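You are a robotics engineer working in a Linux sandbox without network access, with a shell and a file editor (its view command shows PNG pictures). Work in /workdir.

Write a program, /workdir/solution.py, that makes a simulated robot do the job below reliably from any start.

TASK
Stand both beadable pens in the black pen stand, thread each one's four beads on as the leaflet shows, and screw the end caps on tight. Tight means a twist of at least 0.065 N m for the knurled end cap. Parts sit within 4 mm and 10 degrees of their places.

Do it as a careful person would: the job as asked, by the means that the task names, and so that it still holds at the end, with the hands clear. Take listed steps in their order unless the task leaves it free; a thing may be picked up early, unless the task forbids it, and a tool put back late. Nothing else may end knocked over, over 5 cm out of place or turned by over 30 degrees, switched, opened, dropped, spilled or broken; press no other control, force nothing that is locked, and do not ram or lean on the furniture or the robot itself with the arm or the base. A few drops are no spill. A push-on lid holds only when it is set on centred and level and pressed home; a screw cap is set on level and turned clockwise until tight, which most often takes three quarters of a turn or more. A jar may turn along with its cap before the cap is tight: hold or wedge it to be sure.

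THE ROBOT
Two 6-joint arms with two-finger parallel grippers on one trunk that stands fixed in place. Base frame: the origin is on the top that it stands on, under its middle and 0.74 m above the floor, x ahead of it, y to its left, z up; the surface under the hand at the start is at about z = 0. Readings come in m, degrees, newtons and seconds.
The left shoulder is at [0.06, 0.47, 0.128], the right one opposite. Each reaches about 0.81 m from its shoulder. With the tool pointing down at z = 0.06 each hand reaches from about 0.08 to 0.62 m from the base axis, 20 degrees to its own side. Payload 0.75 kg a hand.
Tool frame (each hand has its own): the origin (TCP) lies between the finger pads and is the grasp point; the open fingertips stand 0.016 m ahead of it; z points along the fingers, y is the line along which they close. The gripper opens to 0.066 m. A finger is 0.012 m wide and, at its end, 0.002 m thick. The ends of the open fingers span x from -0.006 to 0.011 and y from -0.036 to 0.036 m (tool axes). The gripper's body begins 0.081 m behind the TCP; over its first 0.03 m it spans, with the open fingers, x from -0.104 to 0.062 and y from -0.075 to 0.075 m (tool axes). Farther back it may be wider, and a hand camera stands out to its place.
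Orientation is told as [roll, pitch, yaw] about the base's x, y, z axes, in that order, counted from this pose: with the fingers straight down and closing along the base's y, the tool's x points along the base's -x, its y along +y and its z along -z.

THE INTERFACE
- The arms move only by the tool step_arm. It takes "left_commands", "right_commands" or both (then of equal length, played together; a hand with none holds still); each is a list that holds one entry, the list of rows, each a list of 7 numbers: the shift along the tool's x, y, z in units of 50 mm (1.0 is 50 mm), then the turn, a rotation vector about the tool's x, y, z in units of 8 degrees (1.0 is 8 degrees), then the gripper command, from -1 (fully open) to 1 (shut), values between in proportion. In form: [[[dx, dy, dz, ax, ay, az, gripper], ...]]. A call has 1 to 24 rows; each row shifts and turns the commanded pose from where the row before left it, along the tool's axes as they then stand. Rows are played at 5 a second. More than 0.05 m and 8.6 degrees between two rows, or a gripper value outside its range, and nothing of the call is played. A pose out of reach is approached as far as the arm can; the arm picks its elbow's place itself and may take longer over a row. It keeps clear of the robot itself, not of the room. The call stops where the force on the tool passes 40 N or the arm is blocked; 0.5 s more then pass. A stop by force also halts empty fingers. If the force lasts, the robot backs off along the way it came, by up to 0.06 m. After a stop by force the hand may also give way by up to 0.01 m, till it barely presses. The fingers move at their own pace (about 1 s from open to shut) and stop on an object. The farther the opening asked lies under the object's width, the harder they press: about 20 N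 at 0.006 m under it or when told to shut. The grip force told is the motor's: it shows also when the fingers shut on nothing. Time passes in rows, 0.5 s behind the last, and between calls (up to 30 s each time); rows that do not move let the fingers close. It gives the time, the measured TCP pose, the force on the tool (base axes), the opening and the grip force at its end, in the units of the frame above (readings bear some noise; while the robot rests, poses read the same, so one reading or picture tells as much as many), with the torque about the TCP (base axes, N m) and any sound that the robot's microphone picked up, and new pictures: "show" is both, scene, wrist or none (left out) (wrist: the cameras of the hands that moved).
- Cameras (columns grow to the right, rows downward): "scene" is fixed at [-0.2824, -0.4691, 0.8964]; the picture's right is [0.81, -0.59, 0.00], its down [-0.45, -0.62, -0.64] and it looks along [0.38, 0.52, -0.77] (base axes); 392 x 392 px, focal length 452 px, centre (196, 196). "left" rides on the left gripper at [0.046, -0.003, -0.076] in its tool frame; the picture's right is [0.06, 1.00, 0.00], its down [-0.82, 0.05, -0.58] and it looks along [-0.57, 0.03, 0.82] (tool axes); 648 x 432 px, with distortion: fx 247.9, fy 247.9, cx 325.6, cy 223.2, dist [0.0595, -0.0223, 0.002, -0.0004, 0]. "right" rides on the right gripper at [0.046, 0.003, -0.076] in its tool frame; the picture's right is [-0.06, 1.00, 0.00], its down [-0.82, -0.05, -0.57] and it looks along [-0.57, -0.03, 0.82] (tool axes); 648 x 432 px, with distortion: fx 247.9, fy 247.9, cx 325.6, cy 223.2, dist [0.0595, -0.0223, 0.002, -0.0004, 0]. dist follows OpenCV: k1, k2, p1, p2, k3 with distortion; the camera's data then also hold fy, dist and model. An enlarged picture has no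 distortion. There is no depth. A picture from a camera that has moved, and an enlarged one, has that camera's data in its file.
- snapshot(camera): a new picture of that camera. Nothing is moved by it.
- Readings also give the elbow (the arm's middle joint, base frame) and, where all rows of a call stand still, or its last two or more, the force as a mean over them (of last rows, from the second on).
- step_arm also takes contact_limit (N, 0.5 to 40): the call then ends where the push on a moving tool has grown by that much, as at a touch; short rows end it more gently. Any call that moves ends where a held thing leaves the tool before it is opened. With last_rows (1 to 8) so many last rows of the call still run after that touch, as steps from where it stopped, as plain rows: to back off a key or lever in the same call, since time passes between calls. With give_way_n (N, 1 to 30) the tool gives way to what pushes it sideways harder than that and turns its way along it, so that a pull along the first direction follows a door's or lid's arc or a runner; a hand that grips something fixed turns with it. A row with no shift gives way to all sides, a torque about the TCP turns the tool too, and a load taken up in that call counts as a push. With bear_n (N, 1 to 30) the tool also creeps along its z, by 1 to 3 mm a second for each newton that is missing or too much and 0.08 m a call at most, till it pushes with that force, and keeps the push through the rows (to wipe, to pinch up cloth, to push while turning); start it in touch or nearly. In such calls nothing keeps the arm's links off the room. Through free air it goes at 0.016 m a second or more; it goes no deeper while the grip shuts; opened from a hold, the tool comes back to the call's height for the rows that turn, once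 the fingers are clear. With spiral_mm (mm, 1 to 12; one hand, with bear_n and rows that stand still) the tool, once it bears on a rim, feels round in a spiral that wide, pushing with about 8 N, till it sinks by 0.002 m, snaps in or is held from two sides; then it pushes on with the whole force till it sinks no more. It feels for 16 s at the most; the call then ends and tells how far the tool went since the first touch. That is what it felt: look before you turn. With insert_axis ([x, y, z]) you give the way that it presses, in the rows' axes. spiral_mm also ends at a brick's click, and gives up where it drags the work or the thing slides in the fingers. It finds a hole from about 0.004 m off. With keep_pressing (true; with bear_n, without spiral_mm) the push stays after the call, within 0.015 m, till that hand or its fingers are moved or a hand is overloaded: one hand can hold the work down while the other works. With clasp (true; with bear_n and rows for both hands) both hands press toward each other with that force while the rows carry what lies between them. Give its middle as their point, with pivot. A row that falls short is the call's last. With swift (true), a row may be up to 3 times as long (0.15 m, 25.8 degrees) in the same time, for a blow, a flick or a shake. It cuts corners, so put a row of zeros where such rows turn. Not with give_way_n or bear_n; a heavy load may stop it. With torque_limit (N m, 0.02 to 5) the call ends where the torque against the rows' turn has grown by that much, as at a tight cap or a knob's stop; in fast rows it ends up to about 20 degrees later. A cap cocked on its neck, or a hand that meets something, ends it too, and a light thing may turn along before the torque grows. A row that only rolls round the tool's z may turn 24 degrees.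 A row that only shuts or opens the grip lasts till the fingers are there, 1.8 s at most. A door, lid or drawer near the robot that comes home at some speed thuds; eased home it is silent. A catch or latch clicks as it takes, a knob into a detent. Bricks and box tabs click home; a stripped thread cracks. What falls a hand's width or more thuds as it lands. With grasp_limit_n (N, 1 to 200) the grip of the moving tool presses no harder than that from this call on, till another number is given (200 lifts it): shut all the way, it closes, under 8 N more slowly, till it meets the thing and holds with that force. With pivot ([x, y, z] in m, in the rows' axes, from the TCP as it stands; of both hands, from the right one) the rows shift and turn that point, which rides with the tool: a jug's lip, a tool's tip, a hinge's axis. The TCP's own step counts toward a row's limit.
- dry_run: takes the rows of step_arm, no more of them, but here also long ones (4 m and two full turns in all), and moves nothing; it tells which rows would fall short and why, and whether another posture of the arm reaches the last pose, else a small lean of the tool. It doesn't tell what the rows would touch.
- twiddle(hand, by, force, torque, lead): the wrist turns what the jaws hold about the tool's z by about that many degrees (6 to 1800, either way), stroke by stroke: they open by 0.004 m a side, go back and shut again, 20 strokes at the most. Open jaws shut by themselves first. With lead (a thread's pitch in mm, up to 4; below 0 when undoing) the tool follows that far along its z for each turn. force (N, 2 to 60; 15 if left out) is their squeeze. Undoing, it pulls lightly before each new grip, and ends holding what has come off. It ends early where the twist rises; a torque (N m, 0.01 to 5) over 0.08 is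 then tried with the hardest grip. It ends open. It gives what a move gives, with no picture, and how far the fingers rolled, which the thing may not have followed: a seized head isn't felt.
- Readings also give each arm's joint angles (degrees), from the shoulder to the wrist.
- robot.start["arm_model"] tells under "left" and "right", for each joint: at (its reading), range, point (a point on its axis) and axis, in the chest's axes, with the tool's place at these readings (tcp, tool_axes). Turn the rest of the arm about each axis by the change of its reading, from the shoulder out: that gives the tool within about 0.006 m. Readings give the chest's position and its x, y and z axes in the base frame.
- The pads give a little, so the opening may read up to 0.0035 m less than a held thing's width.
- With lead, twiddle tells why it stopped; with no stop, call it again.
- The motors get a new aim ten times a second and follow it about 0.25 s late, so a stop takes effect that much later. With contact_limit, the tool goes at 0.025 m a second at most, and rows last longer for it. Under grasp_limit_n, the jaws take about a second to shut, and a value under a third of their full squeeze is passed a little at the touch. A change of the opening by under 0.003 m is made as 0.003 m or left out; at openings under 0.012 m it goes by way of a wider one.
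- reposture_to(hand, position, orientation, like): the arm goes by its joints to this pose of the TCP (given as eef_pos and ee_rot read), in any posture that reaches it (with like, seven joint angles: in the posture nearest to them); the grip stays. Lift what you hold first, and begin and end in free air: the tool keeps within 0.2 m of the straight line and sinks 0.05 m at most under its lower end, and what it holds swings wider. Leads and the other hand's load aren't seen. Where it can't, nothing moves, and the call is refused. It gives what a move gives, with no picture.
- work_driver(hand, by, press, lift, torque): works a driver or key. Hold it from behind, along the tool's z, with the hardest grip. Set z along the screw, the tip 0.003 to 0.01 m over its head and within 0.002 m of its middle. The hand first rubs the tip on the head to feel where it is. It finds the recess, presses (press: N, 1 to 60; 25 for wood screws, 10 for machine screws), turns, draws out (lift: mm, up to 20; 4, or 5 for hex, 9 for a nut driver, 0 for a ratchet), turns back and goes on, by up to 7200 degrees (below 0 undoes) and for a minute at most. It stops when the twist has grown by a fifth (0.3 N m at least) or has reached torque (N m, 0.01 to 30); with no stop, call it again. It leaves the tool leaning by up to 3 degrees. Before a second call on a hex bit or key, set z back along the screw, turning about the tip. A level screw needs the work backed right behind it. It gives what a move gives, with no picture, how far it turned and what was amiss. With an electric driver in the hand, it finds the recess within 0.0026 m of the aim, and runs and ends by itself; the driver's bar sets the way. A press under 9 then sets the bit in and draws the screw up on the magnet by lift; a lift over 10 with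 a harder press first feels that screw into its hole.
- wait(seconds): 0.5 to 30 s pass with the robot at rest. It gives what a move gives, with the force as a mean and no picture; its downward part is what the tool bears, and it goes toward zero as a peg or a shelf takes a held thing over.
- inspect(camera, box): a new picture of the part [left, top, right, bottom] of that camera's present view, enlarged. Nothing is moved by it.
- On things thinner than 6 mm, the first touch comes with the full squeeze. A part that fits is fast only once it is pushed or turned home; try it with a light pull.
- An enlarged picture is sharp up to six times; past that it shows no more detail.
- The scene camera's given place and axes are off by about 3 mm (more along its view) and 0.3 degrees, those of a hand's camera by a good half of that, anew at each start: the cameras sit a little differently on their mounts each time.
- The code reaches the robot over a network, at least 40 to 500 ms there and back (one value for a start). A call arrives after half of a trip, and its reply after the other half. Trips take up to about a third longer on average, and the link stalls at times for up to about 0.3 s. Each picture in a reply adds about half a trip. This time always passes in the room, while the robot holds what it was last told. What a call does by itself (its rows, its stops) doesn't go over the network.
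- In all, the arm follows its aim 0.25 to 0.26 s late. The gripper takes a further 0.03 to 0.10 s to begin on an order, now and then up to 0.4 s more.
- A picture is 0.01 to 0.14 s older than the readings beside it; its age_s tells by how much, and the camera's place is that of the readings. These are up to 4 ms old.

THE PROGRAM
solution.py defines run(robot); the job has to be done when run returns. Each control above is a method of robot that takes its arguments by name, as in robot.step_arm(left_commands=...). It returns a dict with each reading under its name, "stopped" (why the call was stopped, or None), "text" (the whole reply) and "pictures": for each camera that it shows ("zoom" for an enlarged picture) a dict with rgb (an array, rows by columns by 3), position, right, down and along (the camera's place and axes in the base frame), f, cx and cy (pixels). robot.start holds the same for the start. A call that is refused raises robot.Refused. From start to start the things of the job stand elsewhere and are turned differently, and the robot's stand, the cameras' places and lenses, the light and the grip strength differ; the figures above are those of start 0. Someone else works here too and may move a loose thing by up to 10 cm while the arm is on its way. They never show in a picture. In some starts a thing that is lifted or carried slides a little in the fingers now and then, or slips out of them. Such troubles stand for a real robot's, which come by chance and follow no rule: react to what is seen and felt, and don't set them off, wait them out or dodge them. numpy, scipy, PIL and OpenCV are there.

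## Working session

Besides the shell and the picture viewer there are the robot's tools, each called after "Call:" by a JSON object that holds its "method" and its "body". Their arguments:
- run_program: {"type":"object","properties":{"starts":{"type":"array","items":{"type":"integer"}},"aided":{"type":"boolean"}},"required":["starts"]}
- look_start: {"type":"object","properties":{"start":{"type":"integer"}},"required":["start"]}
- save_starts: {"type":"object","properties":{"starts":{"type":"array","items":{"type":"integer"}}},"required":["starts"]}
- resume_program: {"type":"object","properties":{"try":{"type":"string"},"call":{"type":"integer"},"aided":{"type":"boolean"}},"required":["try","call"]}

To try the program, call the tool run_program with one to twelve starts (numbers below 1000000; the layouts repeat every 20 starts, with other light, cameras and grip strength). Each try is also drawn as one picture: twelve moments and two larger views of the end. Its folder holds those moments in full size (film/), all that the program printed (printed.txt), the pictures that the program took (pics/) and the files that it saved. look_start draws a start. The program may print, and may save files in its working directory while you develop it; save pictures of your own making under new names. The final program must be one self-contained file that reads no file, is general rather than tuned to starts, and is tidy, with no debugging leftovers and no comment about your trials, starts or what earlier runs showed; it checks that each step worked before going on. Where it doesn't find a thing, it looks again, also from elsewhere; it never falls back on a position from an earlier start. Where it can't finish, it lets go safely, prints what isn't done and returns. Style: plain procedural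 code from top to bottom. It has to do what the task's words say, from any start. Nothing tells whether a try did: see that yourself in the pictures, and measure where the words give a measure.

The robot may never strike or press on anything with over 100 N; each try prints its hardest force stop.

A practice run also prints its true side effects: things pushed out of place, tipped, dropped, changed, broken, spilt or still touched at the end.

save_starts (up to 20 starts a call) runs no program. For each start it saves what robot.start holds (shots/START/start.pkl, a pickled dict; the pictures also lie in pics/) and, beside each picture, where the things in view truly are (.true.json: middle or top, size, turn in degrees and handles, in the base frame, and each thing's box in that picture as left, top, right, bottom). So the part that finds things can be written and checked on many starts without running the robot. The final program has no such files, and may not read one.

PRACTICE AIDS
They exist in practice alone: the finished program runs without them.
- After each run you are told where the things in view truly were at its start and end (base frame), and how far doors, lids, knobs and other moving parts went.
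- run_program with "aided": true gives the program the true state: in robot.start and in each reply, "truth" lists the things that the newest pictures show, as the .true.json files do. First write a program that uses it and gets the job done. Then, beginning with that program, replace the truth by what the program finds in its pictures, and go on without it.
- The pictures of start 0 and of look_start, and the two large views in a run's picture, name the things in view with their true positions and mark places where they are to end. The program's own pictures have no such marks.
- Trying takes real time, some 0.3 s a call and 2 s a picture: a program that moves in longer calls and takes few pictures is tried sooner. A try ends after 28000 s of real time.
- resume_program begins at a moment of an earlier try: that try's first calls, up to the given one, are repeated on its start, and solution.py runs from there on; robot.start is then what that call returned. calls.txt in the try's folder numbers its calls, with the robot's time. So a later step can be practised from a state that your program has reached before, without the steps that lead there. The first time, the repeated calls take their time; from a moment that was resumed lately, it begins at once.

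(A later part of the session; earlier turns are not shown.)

```bash
cd /workdir/dev; python3 show.py 022_start3 -,spot | cut -c1-130| head -75; python3 show.py 022_start4 -,spot,trim | cut -c1-130 | tail -n +18 | head -50
```

```text
50 c49 t107 stand 0.82 0.75 (153.2 -45.4 -0.1)
67 c60 t118 metal [0.35 0.34 0.31]
69 c60 t118 metal [0.35 0.34 0.31]
71 c61 t118 metal [0.42 0.34 0.23]
74 c62 t118 metal [0.4  0.34 0.26]
77 c63 t118 metal [0.41 0.34 0.25]
80 c64 t118 metal [0.38 0.33 0.28]
85 c66 t118 metal [0.4  0.34 0.26]
101 c76 t140 metal [0.5  0.37 0.13]
103 c76 t140 metal [0.5  0.37 0.13]
105 c77 t140 metal [0.44 0.34 0.21]
108 c78 t140 metal [0.45 0.34 0.21]
111 c79 t140 metal [0.4  0.35 0.26]
114 c80 t140 metal [0.42 0.34 0.24]
117 c81 t140 metal [0.4  0.35 0.25]
120 c82 t140 metal [0.41 0.34 0.25]
125 c83 t140 step pink pink
126 c83 t140 grasp pink cost 0.59 left (202.2 130.5 76.0) yaw-165 p-0 open 32
131 c87 t162 pen pink n=1 (203.7 130.9 48.4) t0/az27 share 0.78 col True
134 c89 t166    trim (-0.2 -0.7 1.5) F0.8
135 c89 t166    trim (-0.2 -0.7 -10.5) F0.8
137 c90 t167    trim (-0.5 0.7 -0.7) F0.9
139 c91 t169 closed pink False w10.8 (3.1 -0.5 26.4) lean0 skew-1
142 c93 t172 pen pink n=1 (204.2 131.6 111.5) t0/az-165 share 0.84 col True
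143 c93 t172 load pink (3.4 -0.8 23.3) lean-0 skew-1 w10.8
145 c93 t172 mount pink left yaw-86 p-0 holds True
148 c95 t175 pen pink n=1 (160.4 -4.3 110.6) t1/az21 share 0.85 col True
149 c95 t175 load pink (4.3 -0.3 25.5) lean-0 skew-1 w10.8
151 c96 t175 hover stand 0.94 (-0.2 -1.4 -0.8) [ 0.14 -0.04  0.25]
153 c97 t178    trim (-0.1 -0.9 -2.3) F0.6
155 c98 t179    trim (-0.5 -0.0 0.4) F0.4
156 c98 t179 lower (-0.5 -0.0 0.4) None w10.8 F[-0.8, 1.5, 0.4]
157 c98 t179    trim (-0.5 -0.0 -10.6) F0.4
159 c99 t180    trim (-0.1 -1.6 1.1) F1.7
160 c99 t180 lower (-0.1 -1.6 1.1) None w10.8 F[0.2, -1.9, 1.7]
161 c99 t180    trim (-0.1 -1.6 -4.9) F1.7
163 c100 t182    trim (0.8 0.1 0.7) F0.3
164 c100 t182 lower (0.8 0.1 0.7) None w10.8 F[-0.8, 0.8, 0.3]
165 c100 t182    trim (0.8 0.1 -5.3) F0.3
167 c101 t183    trim (0.2 -0.1 -0.3) F2.3
168 c101 t183 lower (0.2 -0.1 -0.3) None w10.8 F[1.1, -2.6, 2.3]
180 c112 t199 pen pink n=2 (160.3 -6.6 47.3) t0/az-68 share 0.83 col True
181 c112 t199 pen pink n=2 (160.4 -6.8 74.4) t0/az126 share 0.28 col False
183 c112 t199 step teal teal
184 c112 t199 grasp teal cost 0.39 right (206.4 -247.7 76.0) yaw-0 p-0 open 32
189 c116 t210 pen teal n=1 (204.3 -247.0 48.7) t0/az26 share 0.75 col True
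192 c118 t214    trim (-1.1 0.5 0.6) F1.1
193 c118 t214    trim (-1.1 0.5 -11.4) F1.1
195 c119 t215    trim (0.5 1.0 -0.2) F0.3
197 c120 t217 closed teal False w11.2 (3.0 0.2 26.4) lean-1 skew2
200 c122 t220 pen teal n=1 (205.6 -247.2 108.4) t1/az-28 share 0.80 col True
201 c122 t220 load teal (2.5 -0.6 26.2) lean-2 skew1 w11.2
203 c122 t220 mount teal right yaw80 p-2 holds True
206 c124 t223 pen teal n=1 (145.0 -87.6 113.0) t1/az-95 share 0.78 col False
208 c124 t223 mount teal right yaw80 p-2 holds True
211 c126 t225 pen teal n=1 (145.2 -87.2 112.9) t0/az-93 share 0.76 col False
213 c126 t225 mount teal right yaw80 p-2 holds True
216 c128 t227 pen teal n=1 (145.1 -87.2 114.2) t1/az-93 share 0.78 col False
218 c128 t227 mount teal right None holds True
219 c128 t227 set down teal cost 13.08 (-15.2 -261.6 46.6) yaw165 p-50
225 c133 t241    trim (0.2 -0.8 -10.0) F1.2
227 c134 t243    trim (1.1 1.5 1.1) F2.5
230 c136 t245 grasp teal cost 0.88 right (-14.7 -262.8 44.2) yaw-15 p30 open 32
232 c137 t247 grasp teal cost 0.88 right (-14.7 -262.8 44.2) yaw-15 p30 open 32
234 c138 t248 grasp teal cost 0.88 right (-14.7 -262.8 44.2) yaw-15 p30 open 32
236 c139 t249 grasp teal cost 0.88 right (-14.7 -262.8 44.2) yaw-15 p30 open 32
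238 c140 t251 grasp teal cost 0.88 right (-14.7 -262.8 44.2) yaw-15 p30 open 32
240 c141 t252 grasp teal cost 0.88 right (-14.7 -262.8 44.2) yaw-15 p30 open 32
cpu 20 pictures 55
134 c88 t140 closed pink False w10.8 (2.4 0.3 24.5) lean1 skew1
137 c90 t142 pen pink n=1 (299.3 131.1 109.1) t1/az-98 share 0.89 col True
138 c90 t142 load pink (3.5 -0.3 22.8) lean1 skew0 w10.8
140 c90 t142 mount pink left yaw-66 p1 holds True
143 c92 t146 pen pink n=1 (254.7 -0.4 111.9) t0/az83 share 0.87 col True
144 c92 t146 load pink (3.2 1.4 22.9) lean1 skew0 w10.8
146 c93 t146 hover stand 0.88 (0.2 -1.1 -0.1) [-0.11 -0.02  0.15]
163 c101 t154 lower (0.2 -1.4 -0.9) None w10.8 F[-1.0, 1.7, -1.5]
167 c102 t155 lower (-0.5 0.4 -1.2) None w10.8 F[0.1, -2.5, 0.2]
171 c103 t156 lower (0.2 1.1 -0.7) None w10.8 F[1.0, -1.3, 0.1]
175 c104 t157 lower (-0.5 0.5 0.5) None w10.8 F[0.8, -2.1, 1.4]
187 c115 t172 pen pink n=2 (253.5 -1.7 45.8) t0/az-131 share 0.88 col True
188 c115 t172 pen pink n=2 (253.3 -1.6 76.3) t0/az-86 share 0.32 col False
190 c115 t172 step teal teal
191 c115 t172 grasp teal cost 0.55 right (296.1 -244.2 76.0) yaw150 p-0 open 32
196 c119 t183 pen teal n=1 (297.7 -244.3 49.4) t0/az-160 share 0.81 col True
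204 c123 t189 closed teal False w11.1 (2.9 0.5 26.2) lean0 skew-1
207 c125 t191 pen teal n=1 (298.3 -244.5 110.1) t1/az-128 share 0.84 col False
209 c125 t191 mount teal right yaw66 p0 holds True
212 c127 t195 pen teal n=1 (259.3 -83.4 114.4) t1/az25 share 0.75 col False
214 c127 t195 mount teal right yaw66 p0 holds True
217 c129 t196 pen teal n=1 (260.2 -82.6 116.4) t1/az6 share 0.76 col False
219 c129 t196 mount teal right yaw66 p0 holds True
222 c131 t197 pen teal n=1 (259.3 -83.4 113.1) t1/az8 share 0.77 col False
224 c131 t197 mount teal right None holds True
225 c131 t197 set down teal cost 10.21 (22.2 -176.2 45.7) yaw-120 p-50
235 c138 t211 grasp teal cost 1.20 right (23.5 -173.5 43.0) yaw60 p40 open 32
243 c145 t224 pen teal n=1 (12.7 -192.2 26.7) t51/az60 share 0.01 col False
244 c145 t224 grasp teal cost 1.20 right (23.5 -173.5 43.0) yaw60 p40 open 32
248 c148 t226 pen teal n=1 (12.5 -192.0 27.6) t51/az60 share 0.02 col False
249 c148 t226 grasp teal cost 1.20 right (23.5 -173.5 43.0) yaw60 p40 open 32
253 c151 t229 pen teal n=1 (13.0 -192.4 27.3) t51/az60 share 0.02 col False
254 c151 t229 grasp teal cost 1.20 right (23.5 -173.5 43.0) yaw60 p40 open 32
258 c154 t231 pen teal n=1 (13.2 -192.8 27.8) t51/az60 share 0.06 col False
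259 c154 t231 grasp teal cost 1.20 right (23.5 -173.5 43.0) yaw60 p40 open 32
263 c157 t233 pen teal n=1 (12.4 -192.7 28.0) t51/az60 share 0.02 col False
264 c157 t233 grasp teal cost 1.20 right (23.5 -173.5 43.0) yaw60 p40 open 32
268 c160 t235 pen teal n=1 (13.1 -192.2 27.4) t51/az60 share 0.02 col False
cpu 19 pictures 61
```

```bash
cd /workdir/dev; python3 show.py 022_start1 -,spot,trim,metal,lower | cut -c1-130| tail -n +24 | head -150
```

```text
236 c135 t175 pen teal n=2 (250.6 -53.4 46.1) t0/az99 share 0.87 col True
237 c135 t175 pen teal n=2 (250.6 -53.2 76.5) t0/az122 share 0.33 col False
239 c135 t175 step blue teal
243 c138 t182 examine blue (183.1 257.6 14.1) {'round': 67}
244 c138 t182 examined blue (183.9 256.8 13.7) t0/az-90 hole 0.46
245 c138 t182 grasp blue cost 2.23 left (183.9 252.1 23.0) yaw-90 p10 open 32
249 c141 t188 sight blue moved (-1.1 -0.7 0.7) t0/az-90->t0/az-110 score 103 share 0.94 blue
256 c144 t191 closed blue False w16.3 (2.9 -0.5 9.0) lean11 skew-1
259 c146 t193 sight blue moved (-0.8 -0.1 -0.2) t0/az-94->t1/az-130 score 60 share 0.93 blue
260 c146 t193 load blue (2.8 -0.8 9.1) lean11 skew-1 w16.3
262 c146 t193 mount blue left yaw60 p11 holds True
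270 c153 t202 pen teal n=3 (250.8 -53.0 47.5) t0/az61 share 0.62 col True
272 c154 t202 sight blue moved (-2.4 -0.3 0.4) t0/az75->t1/az114 score 78 share 0.90 blue
273 c154 t202 load blue (4.3 1.1 9.0) lean11 skew-1 w16.0
306 c168 t215 sight blue moved (-0.6 0.5 0.9) t0/az61->t0/az152 score 76 share 0.79 blue
308 c168 t215 step purple pink
312 c171 t222 examine purple (155.9 -294.6 9.0) {'round': 32}
313 c171 t222 examined purple (156.0 -295.1 8.0) t48/az129 hole 0.93
314 c171 t222 grasp purple cost 1.93 right (155.6 -294.6 18.4) yaw-51 p-20 open 32
318 c174 t226 sight purple moved (-0.3 -0.1 0.0) t48/az129->t47/az130 score 106 share 0.90 purple
325 c177 t229 closed purple False w16.0 (3.4 -2.2 10.2) lean26 skew-0
328 c179 t231 sight purple moved (0.1 0.2 0.6) t47/az130->t48/az130 score 78 share 0.87 purple
329 c179 t231 load purple (3.3 0.2 9.7) lean26 skew-0 w16.0
331 c179 t231 mount purple right yaw-45 p26 holds True
339 c186 t238 pen pink n=3 (243.1 27.0 46.8) t0/az122 share 0.74 col False
349 c195 t256 stand 0.81 0.83 (246.5 -12.7 0.4)
351 c195 t256 mount purple right yaw-45 p26 holds True
358 c201 t260 pen pink n=3 (243.3 27.3 47.1) t0/az141 share 0.75 col False
368 c210 t278 stand 0.81 0.81 (246.5 -12.5 -0.2)
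370 c210 t278 mount purple right yaw-45 p26 holds True
377 c216 t283 pen pink n=3 (243.1 27.3 47.5) t0/az106 share 0.80 col False
387 c225 t301 stand 0.81 0.83 (246.6 -12.6 -0.4)
389 c225 t301 mount purple right None holds True
390 c225 t301 set down purple cost 1.46 (125.0 -5.3 16.0) yaw-45 p26
407 c239 t323 examine purple (120.1 1.1 11.7) {'round': 43}
408 c239 t323 examined purple (121.8 -1.4 9.1) t3/az-83 hole 0.49
409 c239 t323 grasp purple cost 0.57 left (122.2 -4.4 19.1) yaw-83 p-0 open 32
413 c242 t328 sight purple moved (-0.3 -0.4 -0.4) t3/az-83->t0/az-57 score 102 share 0.96 purple
422 c246 t332 closed purple False w16.3 (3.9 0.3 9.7) lean-0 skew-0
425 c248 t334 sight purple moved (-0.6 -1.7 -1.3) t0/az-76->t2/az-92 score 52 share 0.76 purple
426 c248 t334 load purple (2.3 -0.8 11.0) lean-2 skew-1 w16.3
428 c248 t334 mount purple left yaw-60 p-2 holds True
435 c254 t339 pen pink n=3 (244.1 25.0 48.8) t0/az-63 share 0.63 col True
437 c255 t339 sight purple moved (-0.2 1.3 -0.0) t0/az143->t2/az119 score 53 share 0.70 purple
438 c255 t339 load purple (3.5 -0.4 11.0) lean-0 skew-0 w16.3
473 c270 t352 sight purple moved (0.5 -0.3 0.6) t0/az-63->t0/az-68 score 89 share 0.86 purple
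475 c270 t352 step yellow teal
479 c273 t355 examine yellow (138.9 264.5 13.5) {'faceted': 60, 'spacer': -2}
480 c273 t355 examined yellow (139.7 263.6 13.1) t1/az-31 hole 0.17
481 c273 t355 grasp yellow cost 2.20 left (145.4 260.2 22.4) yaw-31 p20 open 32
485 c276 t359 sight yellow moved (0.5 -0.2 0.0) t1/az-31->t0/az-48 score 110 share 0.89 yellow
492 c279 t363 closed yellow False w16.6 (1.1 -1.2 10.1) lean19 skew-1
495 c281 t364 sight yellow moved (-0.2 -0.1 0.1) t1/az25->t1/az38 score 99 share 0.83 yellow
496 c281 t364 load yellow (1.2 -0.2 10.0) lean19 skew-0 w16.6
498 c281 t364 mount yellow left yaw165 p19 holds True
506 c288 t374 pen teal n=3 (248.8 -53.7 47.7) t0/az-130 share 0.67 col True
508 c289 t374 sight yellow moved (-2.5 -0.4 -0.6) t0/az-72->t1/az178 score 100 share 0.89 yellow
509 c289 t374 load yellow (-1.2 0.8 9.8) lean19 skew-0 w16.6
540 c302 t385 sight yellow moved (0.0 0.3 1.4) t0/az-130->t0/az-162 score 97 share 0.83 yellow
542 c302 t385 step gold pink
546 c305 t389 examine gold (99.3 205.1 4.0) {'faceted': -17, 'spacer': 57}
548 c305 t389 examined gold (97.7 204.5 3.7) t0/az-90 hole 0.49
549 c305 t389 grasp gold cost 0.62 left (100.7 204.5 17.7) yaw0 p-0 open 32
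554 c308 t398 sight gold moved (2.9 0.2 0.2) t0/az-90->t1/az-8 score 79 share 0.84 gold
562 c311 t401 closed gold False w14.4 (2.0 -0.1 13.5) lean0 skew1
566 c313 t403 sight gold moved (-0.7 0.5 0.9) t1/az-55->t1/az40 score 68 share 0.94 gold
568 c313 t403 load gold (2.7 0.5 12.6) lean0 skew1 w14.4
570 c313 t403 mount gold left yaw-75 p0 holds True
577 c319 t410 pen pink n=3 (244.7 24.2 49.1) t0/az177 share 0.68 col True
580 c320 t410 sight gold moved (-1.3 -1.5 -0.4) t0/az-161->t0/az-57 score 60 share 0.96 gold
582 c320 t410 load gold (1.6 -1.1 13.0) lean-0 skew1 w14.4
606 c329 t417 sight gold moved (-0.4 0.2 -0.2) t0/az177->t1/az-60 score 71 share 0.77 gold
609 c329 t417 step silver teal
615 c334 t427 examine silver (298.9 -118.5 4.1) {'faceted': -16, 'spacer': 60, 'cap': 13}
617 c334 t427 examined silver (299.2 -118.6 4.7) t0/az-90 hole 0.18
618 c334 t427 grasp silver cost 1.51 right (296.2 -118.6 18.7) yaw-180 p-0 open 32
625 c339 t436 sight silver moved (-0.2 1.2 -0.2) t0/az-90->t0/az114 score 87 share 0.87 silver
635 c343 t441 closed silver False w13.4 (2.8 -0.1 12.9) lean-0 skew-0
639 c345 t443 sight silver moved (-0.9 0.9 -0.8) t0/az-157->t1/az44 score 41 share 0.78 silver
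641 c345 t443 load silver (1.9 -0.9 13.7) lean1 skew-1 w13.4
643 c345 t443 mount silver right yaw60 p1 holds True
650 c351 t450 pen teal n=3 (250.2 -52.5 48.1) t0/az104 share 0.53 col True
653 c352 t450 sight silver moved (-0.1 -0.0 0.7) t0/az9->t2/az45 score 50 share 0.92 silver
655 c352 t450 load silver (2.0 -0.9 13.0) lean-1 skew-1 w13.4
681 c362 t458 sight silver moved (0.5 0.1 0.5) t0/az104->t0/az112 score 71 share 0.76 silver
684 c362 t458 step white pink
688 c365 t462 examine white (97.8 -280.9 8.7) {'faceted': 68, 'spacer': -9, 'cap': -15}
689 c365 t462 examined white (96.8 -280.7 9.3) t51/az-144 hole 0.36
690 c365 t462 grasp white cost 3.03 right (94.1 -281.8 20.4) yaw21 p-30 open 32
694 c368 t467 sight white moved (0.4 -0.2 -0.3) t51/az-144->t51/az-144 score 116 share 0.91 white
695 t468 STOP step_arm None
696 c369 t468 closed white out of reach w31.7 (3.4 -0.3 29.0) lean20 skew-11
702 c374 t472 examine white (97.2 -280.9 9.0) {'faceted': 78, 'spacer': -14, 'cap': -18}
703 c374 t472 examined white (96.8 -280.7 9.4) t51/az-144 hole 0.36
704 c374 t472 grasp white cost 3.03 right (94.1 -281.7 20.4) yaw21 p-30 open 32
708 c377 t477 sight white moved (0.6 -0.3 -0.5) t51/az-144->t51/az-144 score 144 share 0.91 white
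709 t478 STOP step_arm None
710 c378 t478 closed white out of reach w31.4 (2.8 -3.0 28.4) lean20 skew-11
716 c383 t482 examine white (97.4 -280.9 8.9) {'faceted': 69, 'spacer': -12, 'cap': -17}
717 c383 t482 examined white (96.8 -280.5 9.1) t51/az-144 hole 0.35
718 c383 t482 grasp white cost 3.03 right (94.1 -281.6 20.1) yaw21 p-30 open 32
722 c386 t486 sight white moved (0.5 -0.6 0.1) t51/az-144->t51/az-144 score 134 share 0.91 white
723 t488 STOP step_arm None
724 c387 t488 closed white out of reach w31.0 (3.2 -1.5 28.6) lean20 skew-11
730 c392 t492 examine white (97.2 -281.1 9.1) {'faceted': 59, 'spacer': -12, 'cap': -16}
731 c392 t492 examined white (96.7 -280.7 9.4) t51/az-144 hole 0.36
732 c392 t492 grasp white cost 3.03 right (94.0 -281.8 20.4) yaw21 p-30 open 32
736 c395 t496 sight white moved (0.6 -0.4 -0.2) t51/az-144->t51/az-144 score 138 share 0.90 white
737 t497 STOP step_arm None
738 c396 t497 closed white out of reach w32.3 (2.6 -2.3 29.2) lean20 skew-11
744 c401 t502 examine white (97.2 -281.1 9.2) {'faceted': 83, 'spacer': -12, 'cap': -17}
745 c401 t502 examined white (96.8 -280.6 9.2) t51/az-144 hole 0.36
746 c401 t502 grasp white cost 3.02 right (94.1 -281.6 20.3) yaw21 p-30 open 32
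750 c404 t506 sight white moved (0.5 -0.4 -0.2) t51/az-144->t51/az-144 score 128 share 0.90 white
751 t507 STOP step_arm None
752 c405 t507 closed white out of reach w31.7 (3.5 -1.6 29.1) lean20 skew-12
758 c410 t511 examine white (97.3 -280.9 9.0) {'faceted': 69, 'spacer': -13, 'cap': -16}
759 c410 t511 examined white (96.8 -280.8 9.3) t51/az-144 hole 0.36
760 c410 t511 grasp white cost 3.03 right (94.1 -281.8 20.3) yaw21 p-30 open 32
764 c413 t515 sight white moved (0.6 -0.3 -0.3) t51/az-144->t51/az-144 score 139 share 0.92 white
765 t516 STOP step_arm None
766 c414 t516 closed white out of reach w32.0 (4.1 -0.0 28.7) lean20 skew-11
772 c419 t521 examine white (97.4 -281.1 9.0) {'faceted': 69, 'spacer': -12, 'cap': -16}
773 c419 t521 examined white (96.9 -280.6 9.3) t51/az-144 hole 0.36
774 c419 t521 grasp white cost 3.02 right (94.2 -281.7 20.3) yaw21 p-30 open 32
778 c422 t525 sight white moved (0.4 -0.5 -0.4) t51/az-144->t51/az-144 score 144 share 0.93 white
779 t526 STOP step_arm None
780 c423 t526 closed white out of reach w32.3 (3.2 -1.1 29.2) lean20 skew-11
786 c428 t530 examine white (97.3 -281.1 8.9) {'faceted': 84, 'spacer': -11, 'cap': -16}
787 c428 t530 examined white (96.8 -280.6 9.3) t51/az-144 hole 0.36
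788 c428 t530 grasp white cost 3.03 right (94.1 -281.6 20.4) yaw21 p-30 open 32
792 c431 t535 sight white moved (0.5 -0.4 -0.4) t51/az-144->t51/az-144 score 147 share 0.91 white
793 t536 STOP step_arm None
794 c432 t536 closed white out of reach w31.0 (3.3 -0.1 28.9) lean20 skew-11
800 c437 t540 examine white (97.3 -281.0 8.9) {'faceted': 83, 'spacer': -13, 'cap': -17}
801 c437 t540 examined white (96.8 -280.8 9.4) t51/az-144 hole 0.36
802 c437 t540 grasp white cost 3.03 right (94.1 -281.8 20.4) yaw21 p-30 open 32
806 c440 t545 sight white moved (0.6 -0.2 -0.5) t51/az-144->t51/az-144 score 109 share 0.90 white
807 t546 STOP step_arm None
808 c441 t546 closed white out of reach w31.0 (3.3 -0.9 29.8) lean20 skew-11
814 c446 t550 examine white (97.4 -280.9 8.9) {'faceted': 67, 'spacer': -13, 'cap': -15}
815 c446 t550 examined white (96.6 -280.7 9.4) t51/az-144 hole 0.35
816 c446 t550 grasp white cost 3.03 right (93.9 -281.8 20.4) yaw21 p-30 open 32
820 c449 t555 sight white moved (0.9 -0.3 -0.3) t51/az-144->t51/az-144 score 150 share 0.92 white
821 t556 STOP step_arm None
822 c450 t556 closed white out of reach w31.4 (3.1 -1.4 29.1) lean20 skew-11
cpu 36 pictures 137
```

```bash
cd /workdir/dev; ls; wc -l src/*.py harness.py; cat src/10_core.py
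```

```text
an_axis.py
an_band.py
an_band2.py
an_band3.py
an_big.py
an_cal.py
an_col.py
an_depth.py
an_dims.py
an_fing.py
an_fing2.py
an_fing3.py
an_gold.py
an_lag.py
an_model.py
an_model2.py
an_parts.py
an_pen.py
an_pins.py
an_show.py
an_spots.py
an_spots2.py
an_trim.py
base0.py
base1.py
base2.py
build.sh
calib.py
calib2.py
exp13.py
exp16.py
exp17.py
exp18.py
fing.py
harness.py
kin.py
lib.py
lint.py
logs.py
mock.py
mont.py
plot.py
show.py
src
src_v1
  237 src/10_core.py
  317 src/20_vision.py
  209 src/30_plan.py
  107 src/40_calibrate.py
  264 src/50_find.py
  205 src/60_handle.py
  177 src/70_mount.py
   80 src/80_run.py
   32 harness.py
 1628 total
import cv2
import numpy as np
from scipy.spatial.transform import Rotation

rad, deg = np.radians, np.degrees
X, Y, Z = np.eye(3)
MM = 0.001

# Geometry. A pose is a pair (position, rotation matrix).

DOWN = np.diag([-1.0, 1.0, -1.0])


def norm(v):
    return np.sqrt(np.square(v).sum(-1))


def unit(v):
    return v / (norm(v)[..., None] + 1e-12)


def turn(vector):
    return cv2.Rodrigues(np.asarray(vector, float))[0]


def turn_of(R):
    return Rotation.from_matrix(R).as_rotvec()


def turn_between(a, b):
    """The least turn that takes direction a to direction b."""
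    pivot = np.cross(a, b) + 1e-9 * X
    return turn(unit(pivot) * np.arctan2(norm(pivot), a @ b))


def angle_between(a, b):
    return deg(np.arccos(np.clip(a @ b, -1, 1)))


def compose(a, b):
    return a[0] + a[1] @ b[0], a[1] @ b[1]


def inverse(pose):
    return -pose[1].T @ pose[0], pose[1].T


def shifted(pose, shift):
    return pose[0] + shift, pose[1]


def changed(pose, change):
    return pose[0] + change[:3], turn(change[3:]) @ pose[1]


def change_between(a, b):
    return np.r_[b[0] - a[0], turn_of(b[1] @ a[1].T)]


def spread(pose, points):
    return pose[0] + points @ pose[1].T


def level_pose(x, y, z, yaw):
    return np.array([x, y, z]), turn(Z * yaw)


def tool_turn(yaw, pitch):
    """The tool's rotation; with both angles at 0 degrees the fingers point down."""
    return turn(Z * rad(yaw)) @ turn(Y * rad(pitch)) @ DOWN


# Arms. Joint angles are the read ones: waist, shoulder, elbow, forearm roll, wrist pitch, wrist roll.

JOINTS = [0, 1, 3, 4, 5, 6]
FLANGE = np.array([[0.0, 0, 1], [0, 1, 0], [-1, 0, 0]])
CRANK = np.arctan(0.2)
SAG = rad([0, 2.15, 2.15, 5.8, 2.7, 0])  # per metre of the hand's lever about the joint
FRICTION = rad([0.25, 0.1, 0.1, 0.04, 0.02, 0.3])
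FULL_OPENING = 66 * MM


def new_arm(robot, name):
    """An arm as it is drawn; the calibration later moves its base and sets its offsets."""
    model = robot.start["arm_model"][name]
    points = np.array(model["point"])
    side = -np.sign(model["axis"][0][2])
    signs = np.array([-side, 1, 1, -side, 1, -side])
    drawn = {"base": (points[1] + robot.start["chest position"], np.eye(3)), "offset": np.zeros(6),
             "lengths": norm(np.diff([*points[1::2], model["tcp"]], axis=0))}
    arm = {**drawn, "drawn": drawn, "name": name, "side": side, "lead": np.zeros((2, 6)), "grip": -1.0, "load": None, "parked": False,
           "errors": np.zeros(15), "greys": [], "limits": np.sort(rad(model["range"])[JOINTS] * signs[:, None])}
    take_readings(arm, robot.start)
    drawn["camera"] = compose(inverse(pose_at(drawn, arm["q"])), camera_of(robot.start["pictures"][name]))
    arm["camera"] = arm["mount"] = drawn["camera"]
    return arm


def links(arm, q):
    """The tool's pose, and for each joint a point on its axis and that axis."""
    (shoulder, base), (upper, lower, hand), q = arm["base"], arm["lengths"], q + arm["offset"]
    waist = base @ turn(Z * q[0])
    elbow = shoulder + waist @ turn(Y * (q[1] + CRANK)) @ Z * upper
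    fore = waist @ turn(Y * (q[1] + q[2] - np.pi / 2))
    wrist = elbow + fore[:, 0] * lower
    rolled = fore @ turn(X * q[3])
    R = rolled @ turn(Y * q[4]) @ turn(X * q[5]) @ FLANGE
    axes = np.array([base[:, 2], waist[:, 1], waist[:, 1], fore[:, 0], rolled[:, 1], R[:, 2]])
    pivots = np.array([shoulder, shoulder, elbow, wrist, wrist, wrist])
    return (wrist + R[:, 2] * hand, R), pivots, axes


def pose_at(arm, q):
    return links(arm, q)[0]


def tool_pose(arm):
    return pose_at(arm, arm["q"])


def joints_for(arm, pose):
    """Joint angles for a pose of the tool; out of reach the elbow comes out straight."""
    p, R = compose(inverse(arm["base"]), pose)
    a, b, hand = arm["lengths"]
    reach = p - R[:, 2] * hand
    d = norm(reach)
    inner = np.arccos(np.clip([(a * a + d * d - b * b) / (2 * a * d), (a * a + b * b - d * d) / (2 * a * b)], -1, 1))
    waist = np.arctan2(reach[1], reach[0])
    shoulder = np.arctan2(norm(reach[:2]), reach[2]) - inner[0] - CRANK
    elbow = np.pi - inner[1] + CRANK
    M = (turn(Z * waist) @ turn(Y * (shoulder + elbow - np.pi / 2))).T @ R @ FLANGE.T
    wrist = np.arctan2(M[1, 0], -M[2, 0]), np.arccos(np.clip(M[0, 0], -1, 1)), np.arctan2(M[0, 1], M[0, 2])
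    return np.array([waist, shoulder, elbow, *wrist]) - arm["offset"]


def take_readings(arm, reply):
    name = arm["name"]
    R = Rotation.from_euler("xyz", reply[name + "_ee_rot"], degrees=True).as_matrix() @ DOWN
    arm["q"] = joints_for(arm["drawn"], (np.array(reply[name + "_eef_pos"]), R))
    arm["width"], arm["reply"] = reply[name + "_grip_width"], reply


def fix_aim(robot, arm):
    """Rows count from the commanded pose, which no reading tells; this makes it the pose that was last read."""
    name, reply = arm["name"], arm["reply"]
    arm["aim"] = arm["q"]
    take_readings(arm, robot.reposture_to(hand=name, position=reply[name + "_eef_pos"], orientation=reply[name + "_ee_rot"],
                                          like=reply[name + "_joint angles"]))


def play(robot, arm, aims, **options):
    """Sends the aims as rows; gives why they were stopped, or None."""
    poses = [pose_at(arm["drawn"], q) for q in [arm["aim"], *aims]]
    moves = [compose(inverse(a), b) for a, b in zip(poses, poses[1:])]
    rows = [[*map(float, p / 0.05), *map(float, deg(turn_of(R)) / 8), arm["grip"]] for p, R in moves]
    arm["aim"] = aims[-1]
    for first in range(0, len(rows), 24):
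        reply = robot.step_arm(**{arm["name"] + "_commands": [rows[first:first + 24]]}, **options)
        take_readings(arm, reply)
        if reply["stopped"] or "out of reach" in reply["text"]:
            arm["aim"] = arm["q"]
            return reply["stopped"] or "out of reach"
    return None


def steps_between(arm, a, b, stride):
    """Even steps from joint angles a to b, each short enough for one row."""
    count = 1
    while True:
        path = np.linspace(a, b, count + 1)
        poses = [pose_at(arm, q) for q in path]
        changes = np.array([change_between(u, v) for u, v in zip(poses, poses[1:])])
        excess = max(norm(changes[:, :3]).max() / stride, norm(changes[:, 3:]).max() / rad(8))
        if excess <= 1:
            return list(path[1:])
        count = max(count + 1, int(count * excess))


def aim_for(arm, q, way):
    """The aim that brings the joints, each turning its way, to rest at q: it leads by what gravity and friction take."""
    (_, R), pivots, axes = links(arm, q)
    sag = SAG * np.cross(axes, pivots[5] + 0.1 * R[:, 2] - pivots)[:, 2]
    return q + sag + arm["lead"][0] + way * (FRICTION + 0.55 * np.abs(sag) + arm["lead"][1])


def drive(robot, arm, stations, stride=0.035):
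    """Moves through joint angles and learns from what the joints fell short; gives why it was stopped, or None."""
    aims = [arm["aim"]]
    for before, q in zip([arm["q"], *stations], stations):
        way = np.sign(q - before) * (np.abs(q - before) > rad(0.05))
        aims += steps_between(arm, aims[-1], aim_for(arm, q, way), stride)
    stopped = play(robot, arm, aims[1:])
    if not stopped and push_on(arm) < 4:
        short = np.clip(q - arm["q"], -rad(0.5), rad(0.5)) * np.abs(way)
        arm["lead"] = np.clip(arm["lead"] + 0.14 * np.array([short, short * way]), -rad(0.6), rad(0.6))
    return stopped


def push_on(arm):
    """The upward force on the tool."""
    return arm["reply"][arm["name"] + "_force"][2]


def line_between(arm, start, goal):
    change = change_between(start, goal)
    count = int(norm(change[:3]) / 0.025) + 1
    return [joints_for(arm, changed(start, change * (k + 1) / count)) for k in range(count)]


def slide(robot, arm, goal, stride=0.02):
    """Moves the tool to a pose along a straight line."""
    return drive(robot, arm, line_between(arm, tool_pose(arm), goal), stride)


def trim(robot, arm, point, target, within, within_height, tries=7):
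    """Brings a point of the tool onto a target near by. Each joint that turns adds its own error, so only the wrist
    turns and, for the height, the shoulder or the elbow. Gives what is left when it is there or held up."""
    for attempt in range(tries + 1):
        (p, R), pivots, axes = links(arm, arm["q"])
        error = target - (p + R @ point)
        level = bool(abs(error[2]) < within_height)
        note("trim", error, push_on(arm))
        if attempt == tries or (level and norm(error[:2]) < within) or (attempt and push_on(arm) > 5.5):
            return error
        sweeps, options = np.cross(axes, p + R @ point - pivots), []
        for used in [[1, 3, 4], [2, 3, 4]] + [[3, 4]] * level:
            turns = np.zeros(6)
            turns[used] = np.linalg.lstsq(sweeps[used].T, error, rcond=None)[0]
            options.append((norm(turns @ axes) + 5 * norm((turns @ sweeps - error)[:2]) + 0.01 * len(used), turns))
        turns = min(options, key=lambda option: option[0])[1]
        if drive(robot, arm, [arm["q"] + turns / max(1, np.abs(turns).max() / rad(4))], 0.008):
            return target - spread(tool_pose(arm), point)


def set_opening(robot, arm, opening, **options):
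    arm["grip"] = float(1 - 2 * opening / FULL_OPENING)
    return play(robot, arm, [arm["aim"]], **options)
```

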